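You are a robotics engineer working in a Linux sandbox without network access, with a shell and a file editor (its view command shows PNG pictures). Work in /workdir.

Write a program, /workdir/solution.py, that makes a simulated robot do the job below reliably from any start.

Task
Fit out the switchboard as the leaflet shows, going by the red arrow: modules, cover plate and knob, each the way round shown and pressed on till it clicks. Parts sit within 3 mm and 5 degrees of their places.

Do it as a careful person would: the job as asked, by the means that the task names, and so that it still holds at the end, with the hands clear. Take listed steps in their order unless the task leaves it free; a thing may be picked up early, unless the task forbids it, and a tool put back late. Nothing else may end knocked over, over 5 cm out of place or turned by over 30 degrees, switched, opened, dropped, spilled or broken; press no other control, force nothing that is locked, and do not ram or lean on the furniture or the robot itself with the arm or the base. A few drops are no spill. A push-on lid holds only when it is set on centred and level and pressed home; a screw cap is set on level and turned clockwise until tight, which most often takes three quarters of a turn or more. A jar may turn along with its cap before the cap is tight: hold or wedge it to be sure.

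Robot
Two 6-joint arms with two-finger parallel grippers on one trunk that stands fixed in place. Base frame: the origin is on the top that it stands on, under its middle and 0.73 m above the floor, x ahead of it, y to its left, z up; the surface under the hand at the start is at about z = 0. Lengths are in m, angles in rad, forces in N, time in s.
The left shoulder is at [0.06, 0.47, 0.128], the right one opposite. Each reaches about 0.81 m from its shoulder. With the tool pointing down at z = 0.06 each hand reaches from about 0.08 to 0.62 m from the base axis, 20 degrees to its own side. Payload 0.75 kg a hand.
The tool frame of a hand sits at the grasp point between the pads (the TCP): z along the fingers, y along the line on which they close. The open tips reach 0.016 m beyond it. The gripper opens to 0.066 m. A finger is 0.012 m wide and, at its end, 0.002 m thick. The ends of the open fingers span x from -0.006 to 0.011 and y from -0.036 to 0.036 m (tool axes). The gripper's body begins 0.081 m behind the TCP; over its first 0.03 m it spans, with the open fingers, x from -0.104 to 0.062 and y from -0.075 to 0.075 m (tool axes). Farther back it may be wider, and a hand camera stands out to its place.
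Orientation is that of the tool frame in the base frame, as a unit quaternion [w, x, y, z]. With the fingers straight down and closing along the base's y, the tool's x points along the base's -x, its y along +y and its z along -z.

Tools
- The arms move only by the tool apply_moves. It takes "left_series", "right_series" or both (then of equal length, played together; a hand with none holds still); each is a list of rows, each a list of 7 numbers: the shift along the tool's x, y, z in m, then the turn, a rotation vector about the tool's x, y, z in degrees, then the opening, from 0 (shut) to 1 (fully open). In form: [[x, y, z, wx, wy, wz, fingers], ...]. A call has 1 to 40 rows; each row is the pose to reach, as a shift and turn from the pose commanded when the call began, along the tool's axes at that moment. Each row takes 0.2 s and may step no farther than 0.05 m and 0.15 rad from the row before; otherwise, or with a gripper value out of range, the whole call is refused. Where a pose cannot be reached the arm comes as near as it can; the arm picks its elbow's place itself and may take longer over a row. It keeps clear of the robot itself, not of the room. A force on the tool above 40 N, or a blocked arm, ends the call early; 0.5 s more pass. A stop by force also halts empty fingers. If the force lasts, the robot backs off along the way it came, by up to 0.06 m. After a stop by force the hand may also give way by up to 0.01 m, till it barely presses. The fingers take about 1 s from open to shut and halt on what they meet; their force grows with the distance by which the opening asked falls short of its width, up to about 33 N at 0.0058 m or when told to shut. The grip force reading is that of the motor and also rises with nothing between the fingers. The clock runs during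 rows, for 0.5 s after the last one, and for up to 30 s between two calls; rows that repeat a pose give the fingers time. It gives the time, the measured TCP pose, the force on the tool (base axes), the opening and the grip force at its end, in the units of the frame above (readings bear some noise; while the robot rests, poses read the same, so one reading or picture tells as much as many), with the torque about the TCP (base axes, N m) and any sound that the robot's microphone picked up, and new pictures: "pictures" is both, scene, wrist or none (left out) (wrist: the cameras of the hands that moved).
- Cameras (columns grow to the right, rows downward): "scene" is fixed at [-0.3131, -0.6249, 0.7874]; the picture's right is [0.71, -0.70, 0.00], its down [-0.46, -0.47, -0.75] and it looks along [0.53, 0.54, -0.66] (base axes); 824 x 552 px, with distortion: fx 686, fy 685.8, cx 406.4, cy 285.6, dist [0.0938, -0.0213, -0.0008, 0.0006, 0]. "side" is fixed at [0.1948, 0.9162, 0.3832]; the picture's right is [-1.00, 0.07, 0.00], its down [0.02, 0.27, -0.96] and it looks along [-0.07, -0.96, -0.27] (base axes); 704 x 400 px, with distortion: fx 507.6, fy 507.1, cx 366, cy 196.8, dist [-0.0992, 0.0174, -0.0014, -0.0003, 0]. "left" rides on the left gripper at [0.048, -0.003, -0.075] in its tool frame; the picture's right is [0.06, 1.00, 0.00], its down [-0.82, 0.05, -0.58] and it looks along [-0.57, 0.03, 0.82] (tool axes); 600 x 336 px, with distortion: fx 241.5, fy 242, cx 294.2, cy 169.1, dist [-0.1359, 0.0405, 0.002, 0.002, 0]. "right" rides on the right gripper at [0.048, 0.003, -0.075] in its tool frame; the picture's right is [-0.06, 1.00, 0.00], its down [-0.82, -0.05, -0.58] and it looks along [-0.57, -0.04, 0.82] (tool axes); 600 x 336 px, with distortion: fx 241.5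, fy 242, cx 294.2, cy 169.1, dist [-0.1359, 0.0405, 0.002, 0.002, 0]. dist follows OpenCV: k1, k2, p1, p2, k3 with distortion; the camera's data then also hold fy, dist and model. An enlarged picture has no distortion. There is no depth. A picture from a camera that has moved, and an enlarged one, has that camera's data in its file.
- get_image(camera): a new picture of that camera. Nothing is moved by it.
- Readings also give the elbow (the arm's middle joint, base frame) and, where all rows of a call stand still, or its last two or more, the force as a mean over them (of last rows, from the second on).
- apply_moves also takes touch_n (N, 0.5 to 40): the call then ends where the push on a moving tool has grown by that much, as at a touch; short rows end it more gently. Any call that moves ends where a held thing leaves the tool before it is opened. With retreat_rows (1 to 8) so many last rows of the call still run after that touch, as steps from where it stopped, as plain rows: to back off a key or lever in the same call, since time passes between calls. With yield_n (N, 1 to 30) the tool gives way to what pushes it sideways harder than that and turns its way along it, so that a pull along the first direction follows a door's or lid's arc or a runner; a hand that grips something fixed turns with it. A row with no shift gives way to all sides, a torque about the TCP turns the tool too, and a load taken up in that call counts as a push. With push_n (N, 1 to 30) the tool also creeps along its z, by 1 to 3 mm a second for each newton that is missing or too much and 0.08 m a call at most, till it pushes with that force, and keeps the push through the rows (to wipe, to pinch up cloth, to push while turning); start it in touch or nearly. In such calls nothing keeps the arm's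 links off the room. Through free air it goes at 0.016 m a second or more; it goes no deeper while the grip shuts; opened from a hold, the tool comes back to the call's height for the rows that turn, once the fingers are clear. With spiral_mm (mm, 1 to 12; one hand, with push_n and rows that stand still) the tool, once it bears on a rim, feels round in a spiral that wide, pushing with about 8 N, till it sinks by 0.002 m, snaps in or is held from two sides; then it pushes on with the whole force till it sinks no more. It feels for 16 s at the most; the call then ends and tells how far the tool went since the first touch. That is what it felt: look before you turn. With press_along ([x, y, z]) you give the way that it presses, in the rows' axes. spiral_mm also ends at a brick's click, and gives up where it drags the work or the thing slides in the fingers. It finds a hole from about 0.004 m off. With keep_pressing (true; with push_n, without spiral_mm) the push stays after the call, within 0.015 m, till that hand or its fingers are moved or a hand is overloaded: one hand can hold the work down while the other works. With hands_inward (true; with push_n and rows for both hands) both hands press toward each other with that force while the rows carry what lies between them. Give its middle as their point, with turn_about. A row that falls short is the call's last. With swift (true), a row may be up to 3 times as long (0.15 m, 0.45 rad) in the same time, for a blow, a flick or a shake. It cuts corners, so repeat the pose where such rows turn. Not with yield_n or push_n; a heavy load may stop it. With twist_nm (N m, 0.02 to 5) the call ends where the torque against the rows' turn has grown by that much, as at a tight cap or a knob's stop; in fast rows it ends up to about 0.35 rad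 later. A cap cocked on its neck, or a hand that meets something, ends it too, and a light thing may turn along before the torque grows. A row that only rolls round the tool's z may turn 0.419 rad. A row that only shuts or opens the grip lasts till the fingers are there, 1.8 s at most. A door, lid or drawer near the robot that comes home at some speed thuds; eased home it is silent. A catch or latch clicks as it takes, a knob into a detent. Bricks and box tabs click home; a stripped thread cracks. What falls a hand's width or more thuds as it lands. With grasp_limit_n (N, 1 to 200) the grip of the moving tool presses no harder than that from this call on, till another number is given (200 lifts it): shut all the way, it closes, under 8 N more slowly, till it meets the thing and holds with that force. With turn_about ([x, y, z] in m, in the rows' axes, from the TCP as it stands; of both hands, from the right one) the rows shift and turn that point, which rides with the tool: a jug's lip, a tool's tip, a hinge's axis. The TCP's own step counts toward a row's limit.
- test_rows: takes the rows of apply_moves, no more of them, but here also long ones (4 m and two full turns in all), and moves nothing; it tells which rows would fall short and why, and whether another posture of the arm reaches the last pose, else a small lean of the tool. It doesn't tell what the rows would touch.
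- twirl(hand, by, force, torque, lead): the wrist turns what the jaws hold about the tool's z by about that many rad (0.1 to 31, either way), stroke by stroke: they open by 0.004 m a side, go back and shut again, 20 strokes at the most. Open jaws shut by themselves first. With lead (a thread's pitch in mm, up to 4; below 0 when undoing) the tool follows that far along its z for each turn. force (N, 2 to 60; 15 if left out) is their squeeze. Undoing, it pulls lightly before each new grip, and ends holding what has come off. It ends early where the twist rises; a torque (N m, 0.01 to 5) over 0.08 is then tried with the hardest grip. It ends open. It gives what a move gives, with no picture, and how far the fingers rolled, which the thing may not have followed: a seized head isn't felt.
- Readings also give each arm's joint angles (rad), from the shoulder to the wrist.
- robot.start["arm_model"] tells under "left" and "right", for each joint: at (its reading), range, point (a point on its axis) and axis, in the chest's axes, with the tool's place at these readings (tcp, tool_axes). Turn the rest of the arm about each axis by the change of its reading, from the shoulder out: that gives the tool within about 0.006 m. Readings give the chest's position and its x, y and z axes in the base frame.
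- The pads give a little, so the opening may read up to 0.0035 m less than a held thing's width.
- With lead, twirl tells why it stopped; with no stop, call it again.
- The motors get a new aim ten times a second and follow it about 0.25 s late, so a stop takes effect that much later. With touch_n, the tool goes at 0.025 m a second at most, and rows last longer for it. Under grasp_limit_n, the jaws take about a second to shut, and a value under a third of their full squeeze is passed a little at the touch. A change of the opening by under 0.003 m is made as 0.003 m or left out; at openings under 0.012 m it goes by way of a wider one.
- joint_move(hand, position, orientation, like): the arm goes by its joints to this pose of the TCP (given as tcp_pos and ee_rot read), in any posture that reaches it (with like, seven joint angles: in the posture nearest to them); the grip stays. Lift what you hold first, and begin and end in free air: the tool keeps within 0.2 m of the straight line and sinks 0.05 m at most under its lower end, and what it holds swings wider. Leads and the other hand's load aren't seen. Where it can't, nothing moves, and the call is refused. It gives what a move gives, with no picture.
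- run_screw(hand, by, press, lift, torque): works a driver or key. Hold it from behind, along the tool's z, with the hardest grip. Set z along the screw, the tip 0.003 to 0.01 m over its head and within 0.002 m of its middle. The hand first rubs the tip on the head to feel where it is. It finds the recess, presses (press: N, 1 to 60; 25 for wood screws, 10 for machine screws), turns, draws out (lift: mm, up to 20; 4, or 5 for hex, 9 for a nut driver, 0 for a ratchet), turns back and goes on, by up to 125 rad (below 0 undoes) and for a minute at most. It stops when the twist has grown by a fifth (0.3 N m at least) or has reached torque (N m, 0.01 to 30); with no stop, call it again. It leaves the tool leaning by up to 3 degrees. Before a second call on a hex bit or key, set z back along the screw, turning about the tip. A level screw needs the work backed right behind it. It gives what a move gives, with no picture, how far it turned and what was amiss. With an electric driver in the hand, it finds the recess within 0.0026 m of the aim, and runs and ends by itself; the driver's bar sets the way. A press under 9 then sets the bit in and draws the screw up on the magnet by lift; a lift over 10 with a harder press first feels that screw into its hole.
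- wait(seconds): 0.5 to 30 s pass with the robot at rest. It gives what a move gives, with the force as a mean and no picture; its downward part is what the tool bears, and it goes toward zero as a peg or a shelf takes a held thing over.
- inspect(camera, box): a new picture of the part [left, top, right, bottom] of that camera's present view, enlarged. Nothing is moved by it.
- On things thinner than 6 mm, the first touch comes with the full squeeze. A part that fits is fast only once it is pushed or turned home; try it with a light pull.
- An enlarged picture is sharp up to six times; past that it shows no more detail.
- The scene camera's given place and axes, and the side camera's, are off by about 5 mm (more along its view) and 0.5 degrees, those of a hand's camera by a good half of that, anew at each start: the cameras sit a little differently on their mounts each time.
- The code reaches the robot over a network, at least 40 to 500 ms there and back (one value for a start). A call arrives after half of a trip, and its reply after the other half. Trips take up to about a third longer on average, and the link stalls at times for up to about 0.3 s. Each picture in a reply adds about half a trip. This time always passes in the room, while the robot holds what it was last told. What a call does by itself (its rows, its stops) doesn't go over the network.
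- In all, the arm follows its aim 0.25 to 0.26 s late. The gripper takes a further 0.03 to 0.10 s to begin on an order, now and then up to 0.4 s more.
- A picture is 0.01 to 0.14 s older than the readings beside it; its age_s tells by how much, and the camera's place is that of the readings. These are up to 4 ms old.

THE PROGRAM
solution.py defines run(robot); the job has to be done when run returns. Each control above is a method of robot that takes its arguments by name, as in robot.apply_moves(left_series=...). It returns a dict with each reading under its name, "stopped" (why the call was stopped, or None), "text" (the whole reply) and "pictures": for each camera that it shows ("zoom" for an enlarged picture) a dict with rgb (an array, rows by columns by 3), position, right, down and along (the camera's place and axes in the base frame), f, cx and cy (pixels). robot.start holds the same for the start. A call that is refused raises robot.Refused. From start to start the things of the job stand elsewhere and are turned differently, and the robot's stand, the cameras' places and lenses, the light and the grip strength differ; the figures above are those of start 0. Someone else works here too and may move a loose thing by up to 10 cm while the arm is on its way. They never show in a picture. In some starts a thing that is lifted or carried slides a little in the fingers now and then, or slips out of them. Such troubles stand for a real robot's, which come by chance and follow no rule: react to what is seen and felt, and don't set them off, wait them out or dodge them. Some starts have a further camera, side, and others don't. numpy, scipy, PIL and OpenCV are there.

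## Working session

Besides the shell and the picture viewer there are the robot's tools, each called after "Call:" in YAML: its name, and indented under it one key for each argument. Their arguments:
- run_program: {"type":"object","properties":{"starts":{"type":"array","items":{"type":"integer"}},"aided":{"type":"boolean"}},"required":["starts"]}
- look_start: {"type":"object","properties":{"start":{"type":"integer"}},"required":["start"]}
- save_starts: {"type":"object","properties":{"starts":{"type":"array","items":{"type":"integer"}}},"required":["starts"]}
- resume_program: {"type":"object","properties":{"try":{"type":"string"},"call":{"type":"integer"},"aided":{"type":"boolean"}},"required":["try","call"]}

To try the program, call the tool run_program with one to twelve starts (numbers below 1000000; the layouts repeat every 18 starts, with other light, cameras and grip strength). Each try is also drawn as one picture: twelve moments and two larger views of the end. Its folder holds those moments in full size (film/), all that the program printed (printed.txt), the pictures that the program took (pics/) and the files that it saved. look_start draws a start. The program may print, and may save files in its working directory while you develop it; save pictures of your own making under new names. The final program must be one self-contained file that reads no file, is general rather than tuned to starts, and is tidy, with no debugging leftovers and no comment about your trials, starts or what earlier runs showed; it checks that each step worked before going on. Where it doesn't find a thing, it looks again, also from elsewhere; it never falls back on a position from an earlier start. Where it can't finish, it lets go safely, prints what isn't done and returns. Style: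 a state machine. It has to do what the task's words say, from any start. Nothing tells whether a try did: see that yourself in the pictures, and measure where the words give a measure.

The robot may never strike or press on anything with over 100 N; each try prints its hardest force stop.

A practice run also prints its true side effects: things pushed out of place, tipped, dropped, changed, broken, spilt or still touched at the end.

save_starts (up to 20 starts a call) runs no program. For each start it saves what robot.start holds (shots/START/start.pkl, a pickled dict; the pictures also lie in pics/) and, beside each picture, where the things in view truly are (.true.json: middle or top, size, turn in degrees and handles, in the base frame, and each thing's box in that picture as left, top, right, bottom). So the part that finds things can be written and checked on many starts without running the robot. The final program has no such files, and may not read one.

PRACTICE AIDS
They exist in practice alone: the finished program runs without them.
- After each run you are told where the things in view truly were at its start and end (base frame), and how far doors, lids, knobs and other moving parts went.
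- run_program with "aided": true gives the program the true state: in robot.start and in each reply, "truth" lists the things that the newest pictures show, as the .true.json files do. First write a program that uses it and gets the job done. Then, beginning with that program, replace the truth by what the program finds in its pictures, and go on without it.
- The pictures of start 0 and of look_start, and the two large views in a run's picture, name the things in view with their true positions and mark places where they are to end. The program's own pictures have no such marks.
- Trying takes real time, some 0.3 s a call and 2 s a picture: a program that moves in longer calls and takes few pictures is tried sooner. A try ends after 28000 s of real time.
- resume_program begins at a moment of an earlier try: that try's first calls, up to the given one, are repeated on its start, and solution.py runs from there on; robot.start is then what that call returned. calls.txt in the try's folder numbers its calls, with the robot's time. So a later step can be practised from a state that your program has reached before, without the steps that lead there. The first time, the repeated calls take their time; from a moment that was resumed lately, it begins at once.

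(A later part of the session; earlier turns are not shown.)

```bash
cd /workdir; ls; ls src dev runs; wc -l src/* dev/*.py; cat src/a_geometry.py src/b_shapes.py
```

```text
dev
pics
runs
shots
solution.py
src
start0
dev:
base0.py
basefits.pkl
calib.py
kin0.py
mont.py
t1.py
t2.py
t3.py
t4.py
t5.py
t6.py
t7.py
t8.py
t9.py
util.py

runs:
002_start5
003_start5
004_start4
005_start3
006_start3

src:
a_geometry.py
b_shapes.py
c_vision.py
d_parts.py
   80 src/a_geometry.py
   95 src/b_shapes.py
  186 src/c_vision.py
  124 src/d_parts.py
   46 dev/base0.py
   38 dev/calib.py
   20 dev/kin0.py
   13 dev/mont.py
   59 dev/t1.py
   14 dev/t2.py
   22 dev/t3.py
   66 dev/t4.py
   59 dev/t5.py
   15 dev/t6.py
   33 dev/t7.py
   14 dev/t8.py
   23 dev/t9.py
   25 dev/util.py
  932 total
import itertools

import cv2
import numpy as np
from scipy.ndimage import gaussian_filter1d
from scipy.spatial.transform import Rotation

MM = 1e-3
DEG = np.pi / 180
EX, EY, EZ = np.eye(3)


# ---------------------------------------------------------------- geometry

def rot(vector):
    return cv2.Rodrigues(np.asarray(vector, float))[0]


def rotvec(matrix):
    return Rotation.from_matrix(matrix).as_rotvec()


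def pose(turn=None, place=(0, 0, 0)):
    T = np.eye(4)
    if turn is not None:
        T[:3, :3] = turn
    T[:3, 3] = place
    return T


def shift(x=0.0, y=0.0, z=0.0):
    return pose(place=(x, y, z))


def spin(axis, angle):
    return pose(rot(np.asarray(axis) * angle))


def inv(T):
    return pose(T[:3, :3].T, -T[:3, :3].T @ T[:3, 3])


def move(T, points):
    return np.asarray(points) @ T[:3, :3].T + T[:3, 3]


def moved(T, by):
    """T shifted by a vector in the frame that it is given in."""
    return pose(T[:3, :3], T[:3, 3] + by)


def nudge(T, twist):
    """T shifted and turned about its own origin, along the outer frame's axes."""
    return pose(rot(twist[3:]) @ T[:3, :3], T[:3, 3] + twist[:3])


def gap(start, end):
    """The twist for which nudge(start, twist) is end."""
    return np.r_[end[:3, 3] - start[:3, 3], rotvec(end[:3, :3] @ start[:3, :3].T)]


def norm(vector):
    return float(np.linalg.norm(vector))


def unit(vectors):
    vectors = np.asarray(vectors, float)
    return vectors / np.maximum(np.linalg.norm(vectors, axis=-1, keepdims=True), 1e-12)


def dots(a, b):
    return np.einsum("...i,...i->...", a, b)


def wrap(angle):
    return (angle + np.pi) % (2 * np.pi) - np.pi


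def heading(vector):
    return float(np.arctan2(vector[1], vector[0]))


# ------------------------------------------------------------------ shapes

class Shape:
    """What a thing looks like: points on its edges, and boxes that hide what is behind them.

    Sizes are given in mm. The axes are those of the leaflet: x to the right, y along the arrow, z up.
    An edge's sign says whether the picture gets darker (-1) or lighter (+1) outward; 0 is any change.
    """

    def __init__(self, spacing):
        self.spacing = spacing
        self.boxes = []
        self.rows = []
        self.tags = []

    def add(self, point, along, out, face, sign, weight, tag, other=(0, 0, 0), radius=0.0):
        self.rows.append([*np.multiply(point, MM), *along, *out, *face, *other, radius * MM, sign, weight])
        self.tags.append(tag)

    def line(self, start, end, out, face, sign, weight=1.0, tag="", other=(0, 0, 0), radius=0.0, inset=0.8):
        start, end = np.array(start, float), np.array(end, float)
        length = norm(end - start)
        along = (end - start) / length
        inset = min(inset + radius, length / 3)
        for at in np.linspace(inset, length - inset, max(2, int(length / self.spacing) + 1)):
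            self.add(start + along * at, along, out, face, sign, weight, tag, other, radius)

    def polygon(self, corners, sign, weight=1.0, tag=""):
        """A flat mark that faces up; its corners run anticlockwise."""
        corners = np.array(corners, float)
        face = unit(np.cross(corners[1] - corners[0], corners[2] - corners[1]))
        for start, end in zip(corners, np.roll(corners, -1, 0)):
            self.line(start, end, unit(np.cross(end - start, face)), face, sign, weight, tag)

    def rectangle(self, x, y, width, length, z, sign, weight=1.0, tag=""):
        self.polygon([(x + i * width / 2, y + j * length / 2, z) for i, j in ((-1, -1), (1, -1), (1, 1), (-1, 1))],
                     sign, weight, tag)

    def circle(self, x, y, radius, z, sign, weight=1.0, tag=""):
        count = max(8, int(2 * np.pi * radius / self.spacing))
        for angle in np.arange(count) * 2 * np.pi / count:
            out = np.array([np.cos(angle), np.sin(angle), 0])
            self.add(np.array([x, y, z]) + radius * out, np.cross(EZ, out), out, EZ, sign, weight, tag)

    def solid(self, low, high):
        self.boxes.append(np.array([low, high], float) * MM)

    def block(self, width, length, bottom, top, radius, sign, weight=1.0, tag="", skip_top=False):
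        """A box with rounded edges, each of which counts where it is part of the outline."""
        low, high = np.array([-width / 2, -length / 2, bottom]), np.array([width / 2, length / 2, top])
        self.solid(low + 0.3 * radius, high - 0.3 * radius)
        axes = np.eye(3)
        for axis in range(3):
            a, b = [k for k in range(3) if k != axis]
            for i, j in itertools.product((-1, 1), repeat=2):
                if skip_top and b == 2 and j == 1:
                    continue
                start = low.copy()
                start[a], start[b] = (high if i > 0 else low)[a], (high if j > 0 else low)[b]
                end = start.copy()
                end[axis] = high[axis]
                self.line(start, end, i * axes[a], j * axes[b], sign, weight, tag, i * axes[a], radius)

    def close(self):
        table = np.array(self.rows)
        self.point, self.along, self.out, self.face, self.other = (table[:, k:k + 3] for k in range(0, 15, 3))
        self.radius, self.sign, self.weight = table[:, 15:].T
        self.tags = np.array(self.tags)
        return self

    def outline(self, eye):
        """Which edge points face an eye (given in the shape's frame), where they lie and which way is out."""
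        ray = unit(eye - self.point)
        front, side = dots(self.face, ray), dots(self.other, ray)
        cornered = self.other.any(axis=1)
        seen = np.where(cornered, front * side < 0, front > 0.15)
        across = unit(np.cross(self.along, ray))
        across *= np.sign(dots(across, np.where(cornered[:, None], self.face + self.other, self.out)))[:, None]
        point = self.point + self.radius[:, None] * (across - self.face - self.other)
        return seen, point, across


def hidden(eye, points, boxes, margin=0.0):
    """Which points have one of the boxes between them and the eye."""
    blocked = np.zeros(len(points), bool)
    ray = points - eye
    ray = np.where(np.abs(ray) < 1e-9, 1e-9, ray)
    reach = 1 - (0.7 * MM + 2 * margin) / np.linalg.norm(ray, axis=1)
    for low, high in boxes:
        a, b = (low - margin - eye) / ray, (high + margin - eye) / ray
        enter, leave = np.minimum(a, b).max(axis=1), np.maximum(a, b).min(axis=1)
        blocked |= (enter < leave) & (enter < reach) & (leave > 0)
    return blocked
```

```bash
cd /workdir; cat src/c_vision.py src/d_parts.py
```

```text
# ------------------------------------------------------------------ vision

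def lookup(image, uv):
    """The image's values at any array of pixel positions."""
    flat = np.asarray(uv, np.float32).reshape(-1, 2)
    count = len(flat)
    flat = np.vstack([flat, np.zeros((-count % 1024, 2), np.float32)]).reshape(-1, 1024, 2)
    values = cv2.remap(image, flat, None, cv2.INTER_LINEAR, borderMode=cv2.BORDER_REPLICATE)
    return values.reshape(-1, *image.shape[2:])[:count].reshape(*uv.shape[:-1], *image.shape[2:])


class Picture:
    """A picture with its lens. It works in the camera's frame."""

    def __init__(self, data):
        self.rgb = np.asarray(data["rgb"])
        self.size = np.array(self.rgb.shape[1::-1])
        self.focal = np.array([data["f"], data.get("fy", data["f"])], float)
        self.centre = np.array([data["cx"], data["cy"]], float)
        self.distortion = np.array(data.get("dist", np.zeros(5)), float)
        axes = np.column_stack([data["right"], data["down"], data["along"]])
        self.read_pose = pose(Rotation.from_matrix(axes).as_matrix(), data["position"])
        self.smooth = cv2.GaussianBlur(self.rgb.astype(np.float32), (0, 0), 0.8)
        self.blind = np.zeros(self.rgb.shape[:2], np.float32)
        self.slopes = {}

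    def project(self, points):
        points = np.asarray(points, float)
        flat = points[..., :2] / np.maximum(points[..., 2:], 1e-3)
        if self.distortion.any():
            k1, k2, p1, p2, k3 = self.distortion
            x, y = flat[..., 0], flat[..., 1]
            r2 = np.minimum(x * x + y * y, 3.5)
            radial = 1 + r2 * (k1 + r2 * (k2 + r2 * k3))
            flat = np.stack([x * radial + 2 * p1 * x * y + p2 * (r2 + 2 * x * x),
                             y * radial + 2 * p2 * x * y + p1 * (r2 + 2 * y * y)], axis=-1)
        return flat * self.focal + self.centre

    def rays(self, uv):
        flat = (np.asarray(uv, float).reshape(-1, 1, 2) - self.centre) / self.focal
        flat = cv2.undistortPointsIter(flat, np.eye(3), self.distortion, None, None, (cv2.TERM_CRITERIA_COUNT, 20, 0))
        return np.c_[flat.reshape(-1, 2), np.ones(len(flat))]

    def shows(self, uv, border=3):
        inside = ((uv >= border) & (uv < self.size - 1 - border)).all(axis=-1)
        return inside & (lookup(self.blind, uv) < 0.5)

    def slope(self, blur):
        """The gradients of log brightness, to the right and down, for each colour."""
        if blur not in self.slopes:
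            level = cv2.GaussianBlur(np.log(self.smooth + DARK), (0, 0), blur)
            self.slopes[blur] = [cv2.Sobel(level, cv2.CV_32F, *way, scale=blur / 3.2) for way in ((1, 0), (0, 1))]
        return self.slopes[blur]


DARK = 25.0


class Edges:
    """The edge points of a shape that a picture shows when the shape has the pose T in its camera's frame."""

    def __init__(self, picture, shape, T, others=(), limit=None):
        eye = inv(T)[:3, 3]
        seen, point, across = shape.outline(eye)
        index = np.flatnonzero(seen)
        index = index[~hidden(eye, point[index], shape.boxes)]
        self.facing = len(index)
        points = move(T, point[index])
        clear = (points[:, 2] > 0.02) & picture.shows(picture.project(points)) if len(index) else np.zeros(0, bool)
        for other, place in others:
            back = inv(place)
            clear &= ~hidden(back[:3, 3], move(back, points), other.boxes, 1.2 * MM)
        index = index[clear]
        if limit and len(index) > limit:
            index = index[np.linspace(0, len(index) - 1, limit).astype(int)]
        self.index, self.local, self.across = index, point[index], across[index]
        self.along, self.sign, self.weight = shape.along[index], shape.sign[index], shape.weight[index]
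        self.picture = picture

    def __len__(self):
        return len(self.index)

    def image(self, T):
        """Their pixels and outward normals."""
        uv, ahead, outside = (self.picture.project(move(T, self.local + step))
                              for step in (0, self.along * 1e-4, self.across * 1e-4))
        normal = unit(ahead - uv)[:, ::-1] * [1, -1]
        return uv, normal * np.sign(dots(normal, outside - uv))[:, None]

    def measure(self, T, reach):
        """How far along its normal the picture's edge lies from each point, and how strong it is."""
        uv, normal = self.image(T)
        steps = np.arange(-np.ceil(reach) - 4, np.ceil(reach) + 4.01, 0.5)
        line = uv[:, None] + steps[:, None] * normal[:, None]
        aside = normal[:, None, ::-1] * [1, -1]
        profile = sum(lookup(self.picture.smooth, line + k * aside) for k in (-1.5, 0, 1.5)) / 3
        change = gaussian_filter1d(profile, 1.4, axis=1, order=1) * 7
        change /= gaussian_filter1d(profile, 8, axis=1).mean(axis=2, keepdims=True) + DARK
        response = np.where(self.sign[:, None] == 0, np.sqrt((change ** 2).mean(axis=2)),
                            change.mean(axis=2) * self.sign[:, None])
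        peak = np.zeros(response.shape, bool)
        peak[:, 1:-1] = (response[:, 1:-1] >= response[:, :-2]) & (response[:, 1:-1] > response[:, 2:])
        peak &= (np.abs(steps) <= reach) & (response > 0)
        merit = np.where(peak, np.sqrt(np.abs(response)) * np.exp(-0.5 * (steps / (0.7 * reach)) ** 2), 0)
        rows, best = np.arange(len(uv)), np.clip(merit.argmax(axis=1), 1, len(steps) - 2)
        before, at, after = (response[rows, best + k] for k in (-1, 0, 1))
        offset = steps[best] + 0.5 * np.clip(0.5 * (after - before) / np.maximum(2 * at - before - after, 1e-6), -1, 1)
        found = merit.max(axis=1) > 0
        return uv, normal, np.where(found, offset, 0), np.where(found, at, 0)

    def jacobian(self, T, uv, normal):
        arms = self.local @ T[:3, :3].T
        points = arms + T[:3, 3]
        linear = np.stack([dots(self.picture.project(points + 1e-5 * axis) - uv, normal) / 1e-5
                           for axis in np.eye(3)], axis=1)
        return np.c_[linear, np.cross(arms, linear)]


def stiffness(shifts, turns, axes=None):
    """How firmly a pose is held: the inverse variances for these spreads (mm, degrees) along the axes."""
    spread = np.r_[np.multiply(shifts, MM) * np.ones(3), np.multiply(turns, DEG) * np.ones(3)]
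    frame = np.kron(np.eye(2), np.eye(3) if axes is None else axes)
    return frame @ np.diag(spread ** -2.0) @ frame.T


class Fit:
    """A shape's pose in a camera's frame, refined until its edges lie on those of the pictures.

    quality is the share of its edge points that found an edge, seen the share of them in view,
    and firmness the inverse covariance of the pose.
    """

    def __init__(self, pictures, shape, T, hold, reaches, others=(), anchor=None, limit=400):
        anchor = T if anchor is None else anchor
        self.quality = self.seen = self.count = 0
        self.firmness = hold
        self.pose = T
        for reach in reaches:
            rows, offsets, weights, strengths, widths = [], [], [], [], []
            for picture in pictures:
                edges = Edges(picture, shape, T, others, limit)
                if len(edges) < 4:
                    continue
                depth = np.median(move(T, edges.local)[:, 2])
                width = max(2.0, reach * MM * picture.focal[0] / depth)
                uv, normal, offset, strength = edges.measure(T, width)
                rows.append(edges.jacobian(T, uv, normal))
                offsets.append(offset)
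                weights.append(edges.weight)
                strengths.append(strength)
                widths.append(np.full(len(edges), width))
                self.seen = max(self.seen, len(edges) / min(edges.facing, limit))
            if not rows:
                self.quality = 0
                return
            rows, offsets, weights, strengths, widths = map(np.concatenate, (rows, offsets, weights, strengths, widths))
            trust = weights * np.clip((strengths - 0.03) / 0.15, 0, 1)
            step, left = np.zeros(6), offsets
            for scale in (0.6, 0.4, 0.3, 0.25, 0.25):
                weighed = rows.T * (trust / (1 + (left / (scale * widths)) ** 2) ** 2) / PIXEL_NOISE ** 2
                self.firmness = weighed @ rows + hold
                step = np.linalg.solve(self.firmness, weighed @ offsets + hold @ gap(T, anchor))
                left = offsets - rows @ step
            self.pose = T = nudge(T, step)
        self.count = len(offsets)
        self.quality = float(np.sum(trust * np.exp(-(left / (0.6 * widths)) ** 2)) / weights.sum())


PIXEL_NOISE = 1.5


def score_poses(edges, turns, places, blur):
    """How well each of many poses (in the camera's frame) lays the edge points on edges of the picture."""
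    picture = edges.picture
    uv, ahead, outside = (picture.project(np.einsum("hij,nj->hni", turns, edges.local + step) + places[:, None])
                          for step in (0, edges.along * 1e-4, edges.across * 1e-4))
    normal = unit(ahead - uv)[..., ::-1] * [1, -1]
    normal *= np.sign(dots(normal, outside - uv))[..., None]
    right, down = (lookup(image, uv) for image in picture.slope(blur))
    change = right * normal[..., :1] + down * normal[..., 1:]
    askew = np.abs((right * normal[..., 1:] - down * normal[..., :1]).mean(axis=-1))
    response = np.where(edges.sign == 0, np.abs(change).mean(axis=-1), change.mean(axis=-1) * edges.sign)
    response = np.tanh((response - 0.5 * askew) / 0.3) * picture.shows(uv)
    return response @ edges.weight / edges.weight.sum()


# ------------------------------------------------------------------- parts

PITCH, ROW, HEAD, BODY, LENGTH = 22.6, 37.0, 12.0, 18.0, 45.0
ROWS = ((ROW, (("switch", 1), ("switch", 1), ("switch", 1), ("switch", 1), ("regulator", 2))),
        (-ROW, (("indicator", 1), ("socket", 2), ("charger", 2), ("blank", 1))))
DECK_HEIGHT = 55.5
SHAFT = 11.0


def slots():
    """Kind, middle and width in pitches of each slot, in the leaflet's order."""
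    for y, row in ROWS:
        x = -3 * PITCH
        for kind, width in row:
            yield kind, x + width * PITCH / 2, y, width
            x += width * PITCH


def base_shape():
    """The origin is the middle of the deck."""
    shape = Shape(4.0)
    shape.rectangle(0, 0, 160.3, 140.3, 0, +1, 1.0, "rim")
    shape.block(166.1, 146.1, -33.7, 0, 0.8, -1, 0.7, "box")
    shape.block(249.6, 209.4, -DECK_HEIGHT, -33.7, 2.3, 0, 0.5, "board")
    for _, x, y, width in slots():
        shape.rectangle(x, y, width * PITCH - 3.25, 37.4, 0, +1, 1.0, "slot")
    arrow = ((-4.8, -25), (4.8, -25), (4.8, 0), (13.3, 0), (0, 25.2), (-13.3, 0), (-4.8, 0))
    shape.polygon([(x - 108, y, -33.6) for x, y in arrow], 0, 1.0, "arrow")
    for x in (-60, 60):
        shape.circle(x, 0, 3.4, 0.5, -1, 0.3, "screw")
    return shape.close()


def module_shape(kind):
    """The origin is the middle of the head's top face."""
    shape = Shape(2.0)
    width = PITCH * (2 if kind in ("regulator", "socket", "charger") else 1)
    shape.block(width - 0.62, LENGTH, -HEAD, 0, 1.0, 0 if kind in ("charger", "blank") else -1, 1.0, "head")
    shape.block(width - 4.65, 35.85, -HEAD - BODY, -HEAD, 0.3, +1, 0.7, "body", skip_top=True)
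    if kind == "switch":
        def on_rocker(x, y, lift=0.0):
            return x, y, 2.35 - 0.069 * y + lift
        corners = ((-1, -1), (1, -1), (1, 1), (-1, 1))
        shape.solid((-9.3, -19.7, 0), (9.3, 0, 2.3))
        shape.solid((-9.3, 0, 0), (9.3, 19.7, 1.0))
        shape.polygon([on_rocker(9.35 * i, 19.8 * j) for i, j in corners], -1, 0.2, "rocker")
        shape.polygon([on_rocker(5.92 * i, 14.08 + 2.95 * j, 0.2) for i, j in corners], +1, 1.5, "mark")
    elif kind == "indicator":
        shape.block(14.8, 27.8, 0, 3.1, 1.4, 0, 1.0, "mark")
    elif kind == "socket":
        for x, y, radius in ((0, 12.55, 4.62), (-8.9, -9, 3.78), (8.9, -9, 3.78)):
            shape.circle(x, y, radius, 0.35, +1, 1.5, "mark")
    elif kind == "charger":
        for y in (-9, 9):
            shape.rectangle(0, y, 17.2, 8.2, 0.6, -1, 1.5, "mark")
    elif kind == "regulator":
        for i, j in itertools.product((-1, 1), repeat=2):
            shape.circle(16.05 * i, 9.4 * j, 1.38, 0.1, +1, 0.7, "dot")
        shape.polygon([(0, 15, 0.1), (3.4, 21.35, 0.1), (-3.4, 21.35, 0.1)], +1, 2.0, "mark")
        shape.solid((-3, -3, 0), (3, 3, SHAFT))
    return shape.close()


def plate_shape():
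    """The origin is the middle of the top face."""
    shape = Shape(4.0)
    shape.block(184, 164, -10, 0, 0.6, 0, 1.0, "outer")
    shape.boxes.clear()
    half_x, half_y = 68.5, 23.6
    for y, (z, face) in itertools.product((ROW, -ROW), ((0, EZ), (-10, -EZ))):
        corners = [np.array([i * half_x, y + j * half_y, z]) for i, j in ((-1, -1), (1, -1), (1, 1), (-1, 1))]
        for start, end in zip(corners, np.roll(corners, -1, 0)):
            out = unit(np.cross(EZ, end - start))
            shape.line(start, end, out, face, 0, 1.0, "window", out, 0.6)
    for low, high in ((-82, -ROW - half_y), (half_y - ROW, ROW - half_y), (ROW + half_y, 82)):
        shape.solid((-91.7, low + 0.3, -9.7), (91.7, high - 0.3, -0.3))
    for low, high in ((-92, -half_x), (half_x, 92)):
        shape.solid((low + 0.3, -81.7, -9.7), (high - 0.3, 81.7, -0.3))
    return shape.close()


def knob_shape():
    """The origin is the middle of the top face."""
    shape = Shape(1.5)
    for angle in np.arange(56) * 2 * np.pi / 56:
        out = np.array([np.cos(angle), np.sin(angle), 0])
        for z, face in ((0, EZ), (-16, -EZ)):
            shape.add(13.4 * out + z * EZ, np.cross(EZ, out), out, face, +1, 1.0, "rim", out, 0.8)
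    shape.rectangle(0, 7.3, 2.85, 11, 0.2, -1, 2.0, "mark")
    for x, y in ((12.3, 5), (9.4, 9.4), (5, 12.3)):
        shape.solid((-x, -y, -15.7), (x, y, -0.3))
    return shape.close()


def finger_shape(width):
    """The origin is midway between the fingers' ends, the axes are the tool's."""
    shape = Shape(1.5)
    half = width / 2 / MM
    for k in (-1, 1):
        near, far = (4.93, k * (half - 0.07), 0), (-4.93, k * (half - 0.07), 0)
        shape.line(near, far, EZ, (1, 0, -1), +1)
        shape.line(far, (-17.64, k * (half + 3.48), -35), (-1, -k, 0), (1, 0, -1), +1)
        shape.line((4.93, k * (half + 1.89), 0), (9.34, k * (half + 11.51), -22), (1, k, 1), (1, 0, -1), +1)
    return shape.close()


def hide_fingers(picture, hand, width):
    """Marks the fingers as blind in a picture; hand is their pose in its camera's frame."""
    half = width / 2 / MM
    outlines = ([(-5, 0, 0), (5, 0, 0), (5, 2, 0), (15, 24, -50), (-30, 60, -70), (-30, 7, -70)],
                [(26, 5, -60), (26, 60, -60), (-30, 120, -70), (-30, 7, -70)])
    for k, outline in itertools.product((-1, 1), outlines):
        corners = (np.array(outline, float) + half * EY) * [MM, k * MM, MM]
        points = np.concatenate([np.linspace(a, b, 8) for a, b in zip(corners, np.roll(corners, -1, 0))])
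        cv2.fillPoly(picture.blind, [np.round(picture.project(move(hand, points))).astype(np.int32)], 1.0)
    size = 2 * int(2 + picture.focal[0] * 0.006) + 1
    picture.blind = cv2.dilate(picture.blind, np.ones((size, size), np.uint8))


MODULES = ("switch", "regulator", "indicator", "socket", "charger", "blank")
SHAPES = {kind: module_shape(kind) for kind in MODULES}
SHAPES.update(base=base_shape(), plate=plate_shape(), knob=knob_shape())
```

```bash
cd /workdir; cat dev/base0.py dev/kin0.py dev/t1.py dev/util.py; cat solution.py | head -150
```

```text
import numpy as np, cv2, pickle, time
from scipy.spatial.transform import Rotation as Rot
LOG=[]
def q2R(q): return Rot.from_quat([q[1],q[2],q[3],q[0]]).as_matrix()
def R2q(R):
    x,y,z,w=Rot.from_matrix(R).as_quat(); return [float(w),float(x),float(y),float(z)]
def Rz(d): return Rot.from_euler('z',d,degrees=True).as_matrix()
def Ry(d): return Rot.from_euler('y',d,degrees=True).as_matrix()
def Rx(d): return Rot.from_euler('x',d,degrees=True).as_matrix()
R0=np.diag([-1.,1,-1])
class Arm:
    def __init__(s,robot,name):
        s.robot=robot; s.n=name; s.r=robot.start
        s.p=np.array(s.r[name+'_tcp_pos']); s.R=q2R(s.r[name+'_ee_rot']); s.g=1.0
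    def meas(s): return np.array(s.r[s.n+'_tcp_pos']), q2R(s.r[s.n+'_ee_rot'])
    def go(s,p,R=None,g=None,step=0.03,hold=0,tag='',show=False,**kw):
        p=np.array(p,float); R=s.R if R is None else R; g=s.g if g is None else g
        d=s.R.T@(p-s.p); w=Rot.from_matrix(s.R.T@R).as_rotvec()
        n=int(max(1,np.ceil(np.linalg.norm(d)/step),np.ceil(np.linalg.norm(w)/0.12)))
        rows=[[*map(float,d*k/n),*map(float,np.degrees(w*k/n)),float(g)] for k in range(1,n+1)]
        rows+= [rows[-1]]*hold
        s.r=s.robot.apply_moves(**{s.n+'_series':rows},**kw)
        s.p,s.R,s.g=p,R,g
        mp,mR=s.meas()
        print(tag,s.n,'cmd',p.round(4),'err mm',((mp-p)*1e3).round(1),'deg',np.degrees(Rot.from_matrix(mR@R.T).as_rotvec()).round(2),'F',s.r[s.n+'_ft_force'],'w',s.r[s.n+'_width'],s.r['stopped'])
        if show: print(s.r['text'])
        LOG.append(dict(kind='move',hand=s.n,p=p,R=R,r=s.r,tag=tag))
        return s.r
def pic(robot,cam,box=None,tag=''):
    r=robot.get_image(camera=cam) if box is None else robot.inspect(camera=cam,box=list(box))
    LOG.append(dict(kind='pic',cam=cam,box=box,r=r,tag=tag))
    return r
def save():
    pickle.dump(LOG,open('log.pkl','wb'))
def proj(p,X):
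    X=np.atleast_2d(X)-p['position']; c=np.stack([X@p['right'],X@p['down'],X@p['along']],1)
    x=c[:,:2]/c[:,2:]
    if 'dist' in p:
        k1,k2,p1,p2,k3=p['dist']; r2=(x**2).sum(1); a=1+k1*r2+k2*r2**2
        x=np.stack([x[:,0]*a+2*p1*x[:,0]*x[:,1]+p2*(r2+2*x[:,0]**2),x[:,1]*a+p1*(r2+2*x[:,1]**2)+2*p2*x[:,0]*x[:,1]],1)
    return x*[p['f'],p.get('fy',p['f'])]+[p['cx'],p['cy']]
def zoom_at(robot,cam,p,X,half,tag=''):
    u=proj(p,X)[0]; d=(np.array(X)-p['position'])@p['along']; H,W=p['rgb'].shape[:2]
    h=p['f']*half/d; w=h*W/H
    b=[max(0,u[0]-w),max(0,u[1]-h),min(W,u[0]+w),min(H,u[1]+h)]
    return pic(robot,cam,[int(v) for v in b],tag)
from util import *
J=[0,1,3,4,5,6]
class Kin:
    def __init__(s,m,chest):
        s.at=np.array(m['at'])[J]; s.pt=np.array(m['point'])[J]+chest; s.ax=np.array(m['axis'])[J]; s.ax/=np.linalg.norm(s.ax,axis=1)[:,None]
        s.p=np.array(m['tcp'])+chest; s.R=Rot.from_matrix(np.array(m['tool_axes']).T).as_matrix(); s.rng=np.array(m['range'])[J]
    def fk(s,q):
        R=np.eye(3); t=np.zeros(3); A=[];P=[]
        for a,p,d in zip(s.ax,s.pt,q-s.at):
            A.append(R@a); P.append(R@p+t)
            Rj=cv2.Rodrigues(a*d)[0]; t=t+R@(p-Rj@p); R=R@Rj
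        p=R@s.p+t; A=np.array(A); P=np.array(P)
        return p,R@s.R,np.vstack([np.cross(A,p-P).T,A.T])
    def ik(s,p,R,q):
        q=q.copy()
        for i in range(30):
            p0,R0_,Jm=s.fk(q); e=np.r_[p-p0,Rot.from_matrix(R@R0_.T).as_rotvec()]
            q+=np.linalg.solve(Jm.T@Jm+1e-8*np.eye(6),Jm.T@e)
            if abs(e).max()<1e-7: break
        return q
import sys; sys.path.insert(0,'/workdir/dev')
import pickle, time, glob
from PIL import Image
src=''.join(open(f).read() for f in sorted(glob.glob('/workdir/src/[a-d]_*.py')))
exec(src)
np.set_printoptions(suppress=True,linewidth=200,precision=2)
def make_base(W=168,L=148,wall=3,row=37,sl=37.4,pitch=23,div=3.6,H=35,bw=250,bl=210,zr=0):
    s=Shape(4.0)
    s.rectangle(0,0,W-2*wall,L-2*wall,zr,+1,1,'rimin')
    s.rectangle(0,0,W,L,zr,-1,0.7,'rimout')
    for y,ws in ((row,[1,1,1,1,2]),(-row,[1,2,2,1])):
        x=-3*pitch
        for w in ws:
            s.rectangle(x+w*pitch/2,y,w*pitch-div,sl,0,+1,1,'slot'); x+=w*pitch
    s.solid([-W/2+1,-L/2+1,-H],[W/2-1,L/2-1,-1])
    return s.close()
def draw(pic,items,scale=1):
    im=np.clip(255*(pic.rgb/255.)**0.7,0,255).astype(np.uint8)
    if scale!=1: im=cv2.resize(im,None,fx=scale,fy=scale,interpolation=cv2.INTER_CUBIC)
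    for it in items:
        shape,T=it[:2]; e=Edges(pic,shape,T,it[2] if len(it)>2 else ())
        if len(e)==0: continue
        uv,n=e.image(T)
        for u,s in zip(uv,e.sign):
            cv2.circle(im,tuple((((u+.5)*scale-.5)*16).astype(int)),14,{1:(255,255,0),-1:(255,0,255),0:(0,255,255)}[int(s)],-1,cv2.LINE_AA,4)
    return im
def grid(ims,cols=3,f='/workdir/pics/v.png'):
    h=max(i.shape[0] for i in ims); w=max(i.shape[1] for i in ims); rows=(len(ims)+cols-1)//cols
    W=np.zeros((h*rows,w*cols,3),np.uint8)
    for k,i in enumerate(ims): W[k//cols*h:k//cols*h+i.shape[0],k%cols*w:k%cols*w+i.shape[1]]=i
    Image.fromarray(W).save(f)
def find_base(p,shape,T0):
    e=Edges(p,shape,T0,limit=150)
    g=np.array(list(itertools.product(np.arange(-8,8.1,.8),np.arange(-8,8.1,.8),np.arange(-6,6.1,2))))*DEG
    Rs=Rotation.from_rotvec(g).as_matrix()
    piv=np.array([0,-0.03,0.07])
    sc=score_poses(e,Rs@T0[:3,:3],Rs@(T0[:3,3]-piv)+piv,2.5)
    best=None
    for k in np.argsort(-sc)[:12]:
        T=pose(Rs[k]@T0[:3,:3],Rs[k]@(T0[:3,3]-piv)+piv)
        f=Fit([p],shape,T,stiffness(20,5),(5,4,3,2,1.5,1))
        if best is None or f.quality>best.quality: best=f
    return best
if __name__=='__main__':
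    L=pickle.load(open('/workdir/runs/004_start4/log.pkl','rb'))
    B=make_base(); TW=pose(rot(EZ*-90*DEG),[0.184,0.005,0.059]); ims=[]; out=[]
    for i,e in enumerate(L):
        if e['kind']=='move' and e['tag']=='base':
            h=e['hand']; p=Picture(e['r']['pictures'][h]); z=Picture(L[i+1]['r']['pictures']['zoom'])
            t=time.time()
            f=find_base(p,B,inv(p.read_pose)@TW); f2=Fit([p,z],B,f.pose,stiffness(20,5),(1,.7,.5,.5))
            true=TW@inv(f2.pose)
            tool=pose(Rotation.from_quat(np.roll(e['r'][h+'_ee_rot'],-1)).as_matrix(),e['r'][h+'_tcp_pos'])
            tt=true@inv(p.read_pose)@tool
            d=gap(tool,tt)
            print(h,e['p'],'q %.2f %.2f'%(f.quality,f2.quality),'tcp',d[:3]/MM,'rot',d[3:]/DEG,'tool axes',tool[:3,:3].T@d[3:]/DEG,'%.1fs'%(time.time()-t))
            ims.append(draw(z,[(B,f2.pose)])); out.append((h,e['r'],L[i+1]['r'],f2.pose))
    grid(ims[:6])
    pickle.dump(out,open('/workdir/dev/basefits.pkl','wb'))
import numpy as np, cv2, pickle, json, sys
sys.path.insert(0,'/workdir/dev')
from base0 import *
from PIL import Image
def loadpic(f):
    p=json.load(open(f.replace('.png','.json')))
    p={k:(np.array(v) if isinstance(v,list) else v) for k,v in p.items()}
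    p['rgb']=np.array(Image.open(f).convert('RGB')); return p
def rect(p,c,half,z,s=4,grid=10):
    # picture up = +x, right = -y
    n=[int(2*h*1000*s) for h in half]
    a=(np.arange(n[0])-n[0]/2+.5)/s/1000; b=(np.arange(n[1])-n[1]/2+.5)/s/1000
    U,V=np.meshgrid(a,b)
    X=np.stack([c[0]-V,c[1]-U,np.full_like(U,z)],-1).reshape(-1,3)
    uv=proj(p,X).reshape(n[1],n[0],2).astype(np.float32)
    im=cv2.remap(p['rgb'],uv[...,0],uv[...,1],cv2.INTER_CUBIC)
    im=np.clip(255*(im/255.)**0.7,0,255).astype(np.uint8)
    if grid:
        for k in range(-20,21):
            x=int(n[0]/2+k*grid*s); y=int(n[1]/2+k*grid*s)
            cv2.line(im,(x,0),(x,8),(255,255,0)); cv2.line(im,(0,y),(8,y),(255,255,0))
            if k%2==0:
                cv2.putText(im,str(k*grid),(x-8,20),0,0.35,(255,255,0)); cv2.putText(im,str(-k*grid),(10,y+4),0,0.35,(255,255,0))
    return im
def show(im,f='/workdir/pics/v.png'): Image.fromarray(im).save(f)
import numpy as np, cv2, pickle, time
from scipy.spatial.transform import Rotation as Rot
LOG=[]
def q2R(q): return Rot.from_quat([q[1],q[2],q[3],q[0]]).as_matrix()
def R2q(R):
    x,y,z,w=Rot.from_matrix(R).as_quat(); return [float(w),float(x),float(y),float(z)]
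def Rz(d): return Rot.from_euler('z',d,degrees=True).as_matrix()
def Ry(d): return Rot.from_euler('y',d,degrees=True).as_matrix()
def Rx(d): return Rot.from_euler('x',d,degrees=True).as_matrix()
R0=np.diag([-1.,1,-1])
class Arm:
    def __init__(s,robot,name):
        s.robot=robot; s.n=name; s.r=robot.start
        s.p=np.array(s.r[name+'_tcp_pos']); s.R=q2R(s.r[name+'_ee_rot']); s.g=1.0
    def meas(s): return np.array(s.r[s.n+'_tcp_pos']), q2R(s.r[s.n+'_ee_rot'])
    def go(s,p,R=None,g=None,step=0.03,hold=0,tag='',show=False,**kw):
        p=np.array(p,float); R=s.R if R is None else R; g=s.g if g is None else g
        d=s.R.T@(p-s.p); w=Rot.from_matrix(s.R.T@R).as_rotvec()
        n=int(max(1,np.ceil(np.linalg.norm(d)/step),np.ceil(np.linalg.norm(w)/0.12)))
        rows=[[*map(float,d*k/n),*map(float,np.degrees(w*k/n)),float(g)] for k in range(1,n+1)]
        rows+= [rows[-1]]*hold
        s.r=s.robot.apply_moves(**{s.n+'_series':rows},**kw)
        s.p,s.R,s.g=p,R,g
        mp,mR=s.meas()
        print(tag,s.n,'cmd',p.round(4),'err mm',((mp-p)*1e3).round(1),'deg',np.degrees(Rot.from_matrix(mR@R.T).as_rotvec()).round(2),'F',s.r[s.n+'_ft_force'],'w',s.r[s.n+'_width'],s.r['stopped'])
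        if show: print(s.r['text'])
        LOG.append(dict(kind='move',hand=s.n,p=p,R=R,r=s.r,tag=tag))
        return s.r
def pic(robot,cam,box=None,tag=''):
    r=robot.get_image(camera=cam) if box is None else robot.inspect(camera=cam,box=list(box))
    LOG.append(dict(kind='pic',cam=cam,box=box,r=r,tag=tag))
    return r
def save():
    pickle.dump(LOG,open('log.pkl','wb'))
def proj(p,X):
    X=np.atleast_2d(X)-p['position']; c=np.stack([X@p['right'],X@p['down'],X@p['along']],1)
    x=c[:,:2]/c[:,2:]
    if 'dist' in p:
        k1,k2,p1,p2,k3=p['dist']; r2=(x**2).sum(1); a=1+k1*r2+k2*r2**2
        x=np.stack([x[:,0]*a+2*p1*x[:,0]*x[:,1]+p2*(r2+2*x[:,0]**2),x[:,1]*a+p1*(r2+2*x[:,1]**2)+2*p2*x[:,0]*x[:,1]],1)
    return x*[p['f'],p.get('fy',p['f'])]+[p['cx'],p['cy']]
def zoom_at(robot,cam,p,X,half,tag=''):
    u=proj(p,X)[0]; d=(np.array(X)-p['position'])@p['along']; H,W=p['rgb'].shape[:2]
    h=p['f']*half/d; w=h*W/H
    b=[max(0,u[0]-w),max(0,u[1]-h),min(W,u[0]+w),min(H,u[1]+h)]
    return pic(robot,cam,[int(v) for v in b],tag)
J=[0,1,3,4,5,6]
class Kin:
    def __init__(s,m,chest):
        s.at=np.array(m['at'])[J]; s.pt=np.array(m['point'])[J]+chest; s.ax=np.array(m['axis'])[J]; s.ax/=np.linalg.norm(s.ax,axis=1)[:,None]
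        s.p=np.array(m['tcp'])+chest; s.R=Rot.from_matrix(np.array(m['tool_axes']).T).as_matrix(); s.rng=np.array(m['range'])[J]
    def fk(s,q):
        R=np.eye(3); t=np.zeros(3); A=[];P=[]
        for a,p,d in zip(s.ax,s.pt,q-s.at):
            A.append(R@a); P.append(R@p+t)
            Rj=cv2.Rodrigues(a*d)[0]; t=t+R@(p-Rj@p); R=R@Rj
        p=R@s.p+t; A=np.array(A); P=np.array(P)
        return p,R@s.R,np.vstack([np.cross(A,p-P).T,A.T])
    def ik(s,p,R,q):
        q=q.copy()
        for i in range(30):
            p0,R0_,Jm=s.fk(q); e=np.r_[p-p0,Rot.from_matrix(R@R0_.T).as_rotvec()]
            q+=np.linalg.solve(Jm.T@Jm+1e-8*np.eye(6),Jm.T@e)
            if abs(e).max()<1e-7: break
        return q
import io,contextlib
def run(robot):
    L=Arm(robot,'left')
    K=Kin(robot.start['arm_model']['left'],np.array(robot.start['chest position']))
    with contextlib.redirect_stdout(io.StringIO()):
        L.go([0.25,0.3,0.2],Rz(-60)@R0,g=0.0)
        L.go([0.22,0.03,0.12],Rz(-90)@R0)
        q0=K.ik(L.p,L.R,np.array(L.r['left_joint angles'])[J])
        for amp in ([1,0,2.5,0,0,0],[0,2.5,0,2,0,0],[0,0,0,0,1.5,1.5]):
            for k in list(range(1,13))+list(range(11,-13,-1))+list(range(-11,1)):
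                q=q0+np.array(amp)*k*1e-3
                p,R,_=K.fk(q); L.go(p,R,tag='ramp'); LOG[-1]['qc']=q
                if abs(k)==12:
                    for t in range(3):
                        L.go(p,R,hold=9,tag='ramp'); LOG[-1]['qc']=q
    L.go([0.184,0.005,0.10],Rz(-90)@R0)
    L.go([0.184,0.005,0.06],touch_n=4,step=0.004,show=False); print([l for l in L.r['text'].split('\n') if not l.startswith(('left_','right_','chest'))])
    L.go(L.p,hold=4)
    L.go(L.p+[0,0,0.02],hold=2)
    r=robot.joint_move(hand='left',position=[0.184,0.005,0.10],orientation=R2q(Rz(-90)@R0)); print(r['left_tcp_pos'],r['left_ft_force']); L.p=np.array([0.184,0.005,0.10])
    L.go(L.p,hold=4)
    L.go([0.184,0.005,0.075],step=0.004)
    for k in range(8): L.go(L.p-[0,0,0.003],hold=3); print(L.r.get('left_mean force'))
    L.go([0.184,0.005,0.085],step=0.01)
    L.go(L.p,hold=15,push_n=15); print([l for l in L.r['text'].split('\n') if not l.startswith(('left_','right_','chest'))])
    L.go(L.p,hold=4)
    L.go(L.p+[0,0,0.04],hold=2)
    save()
```

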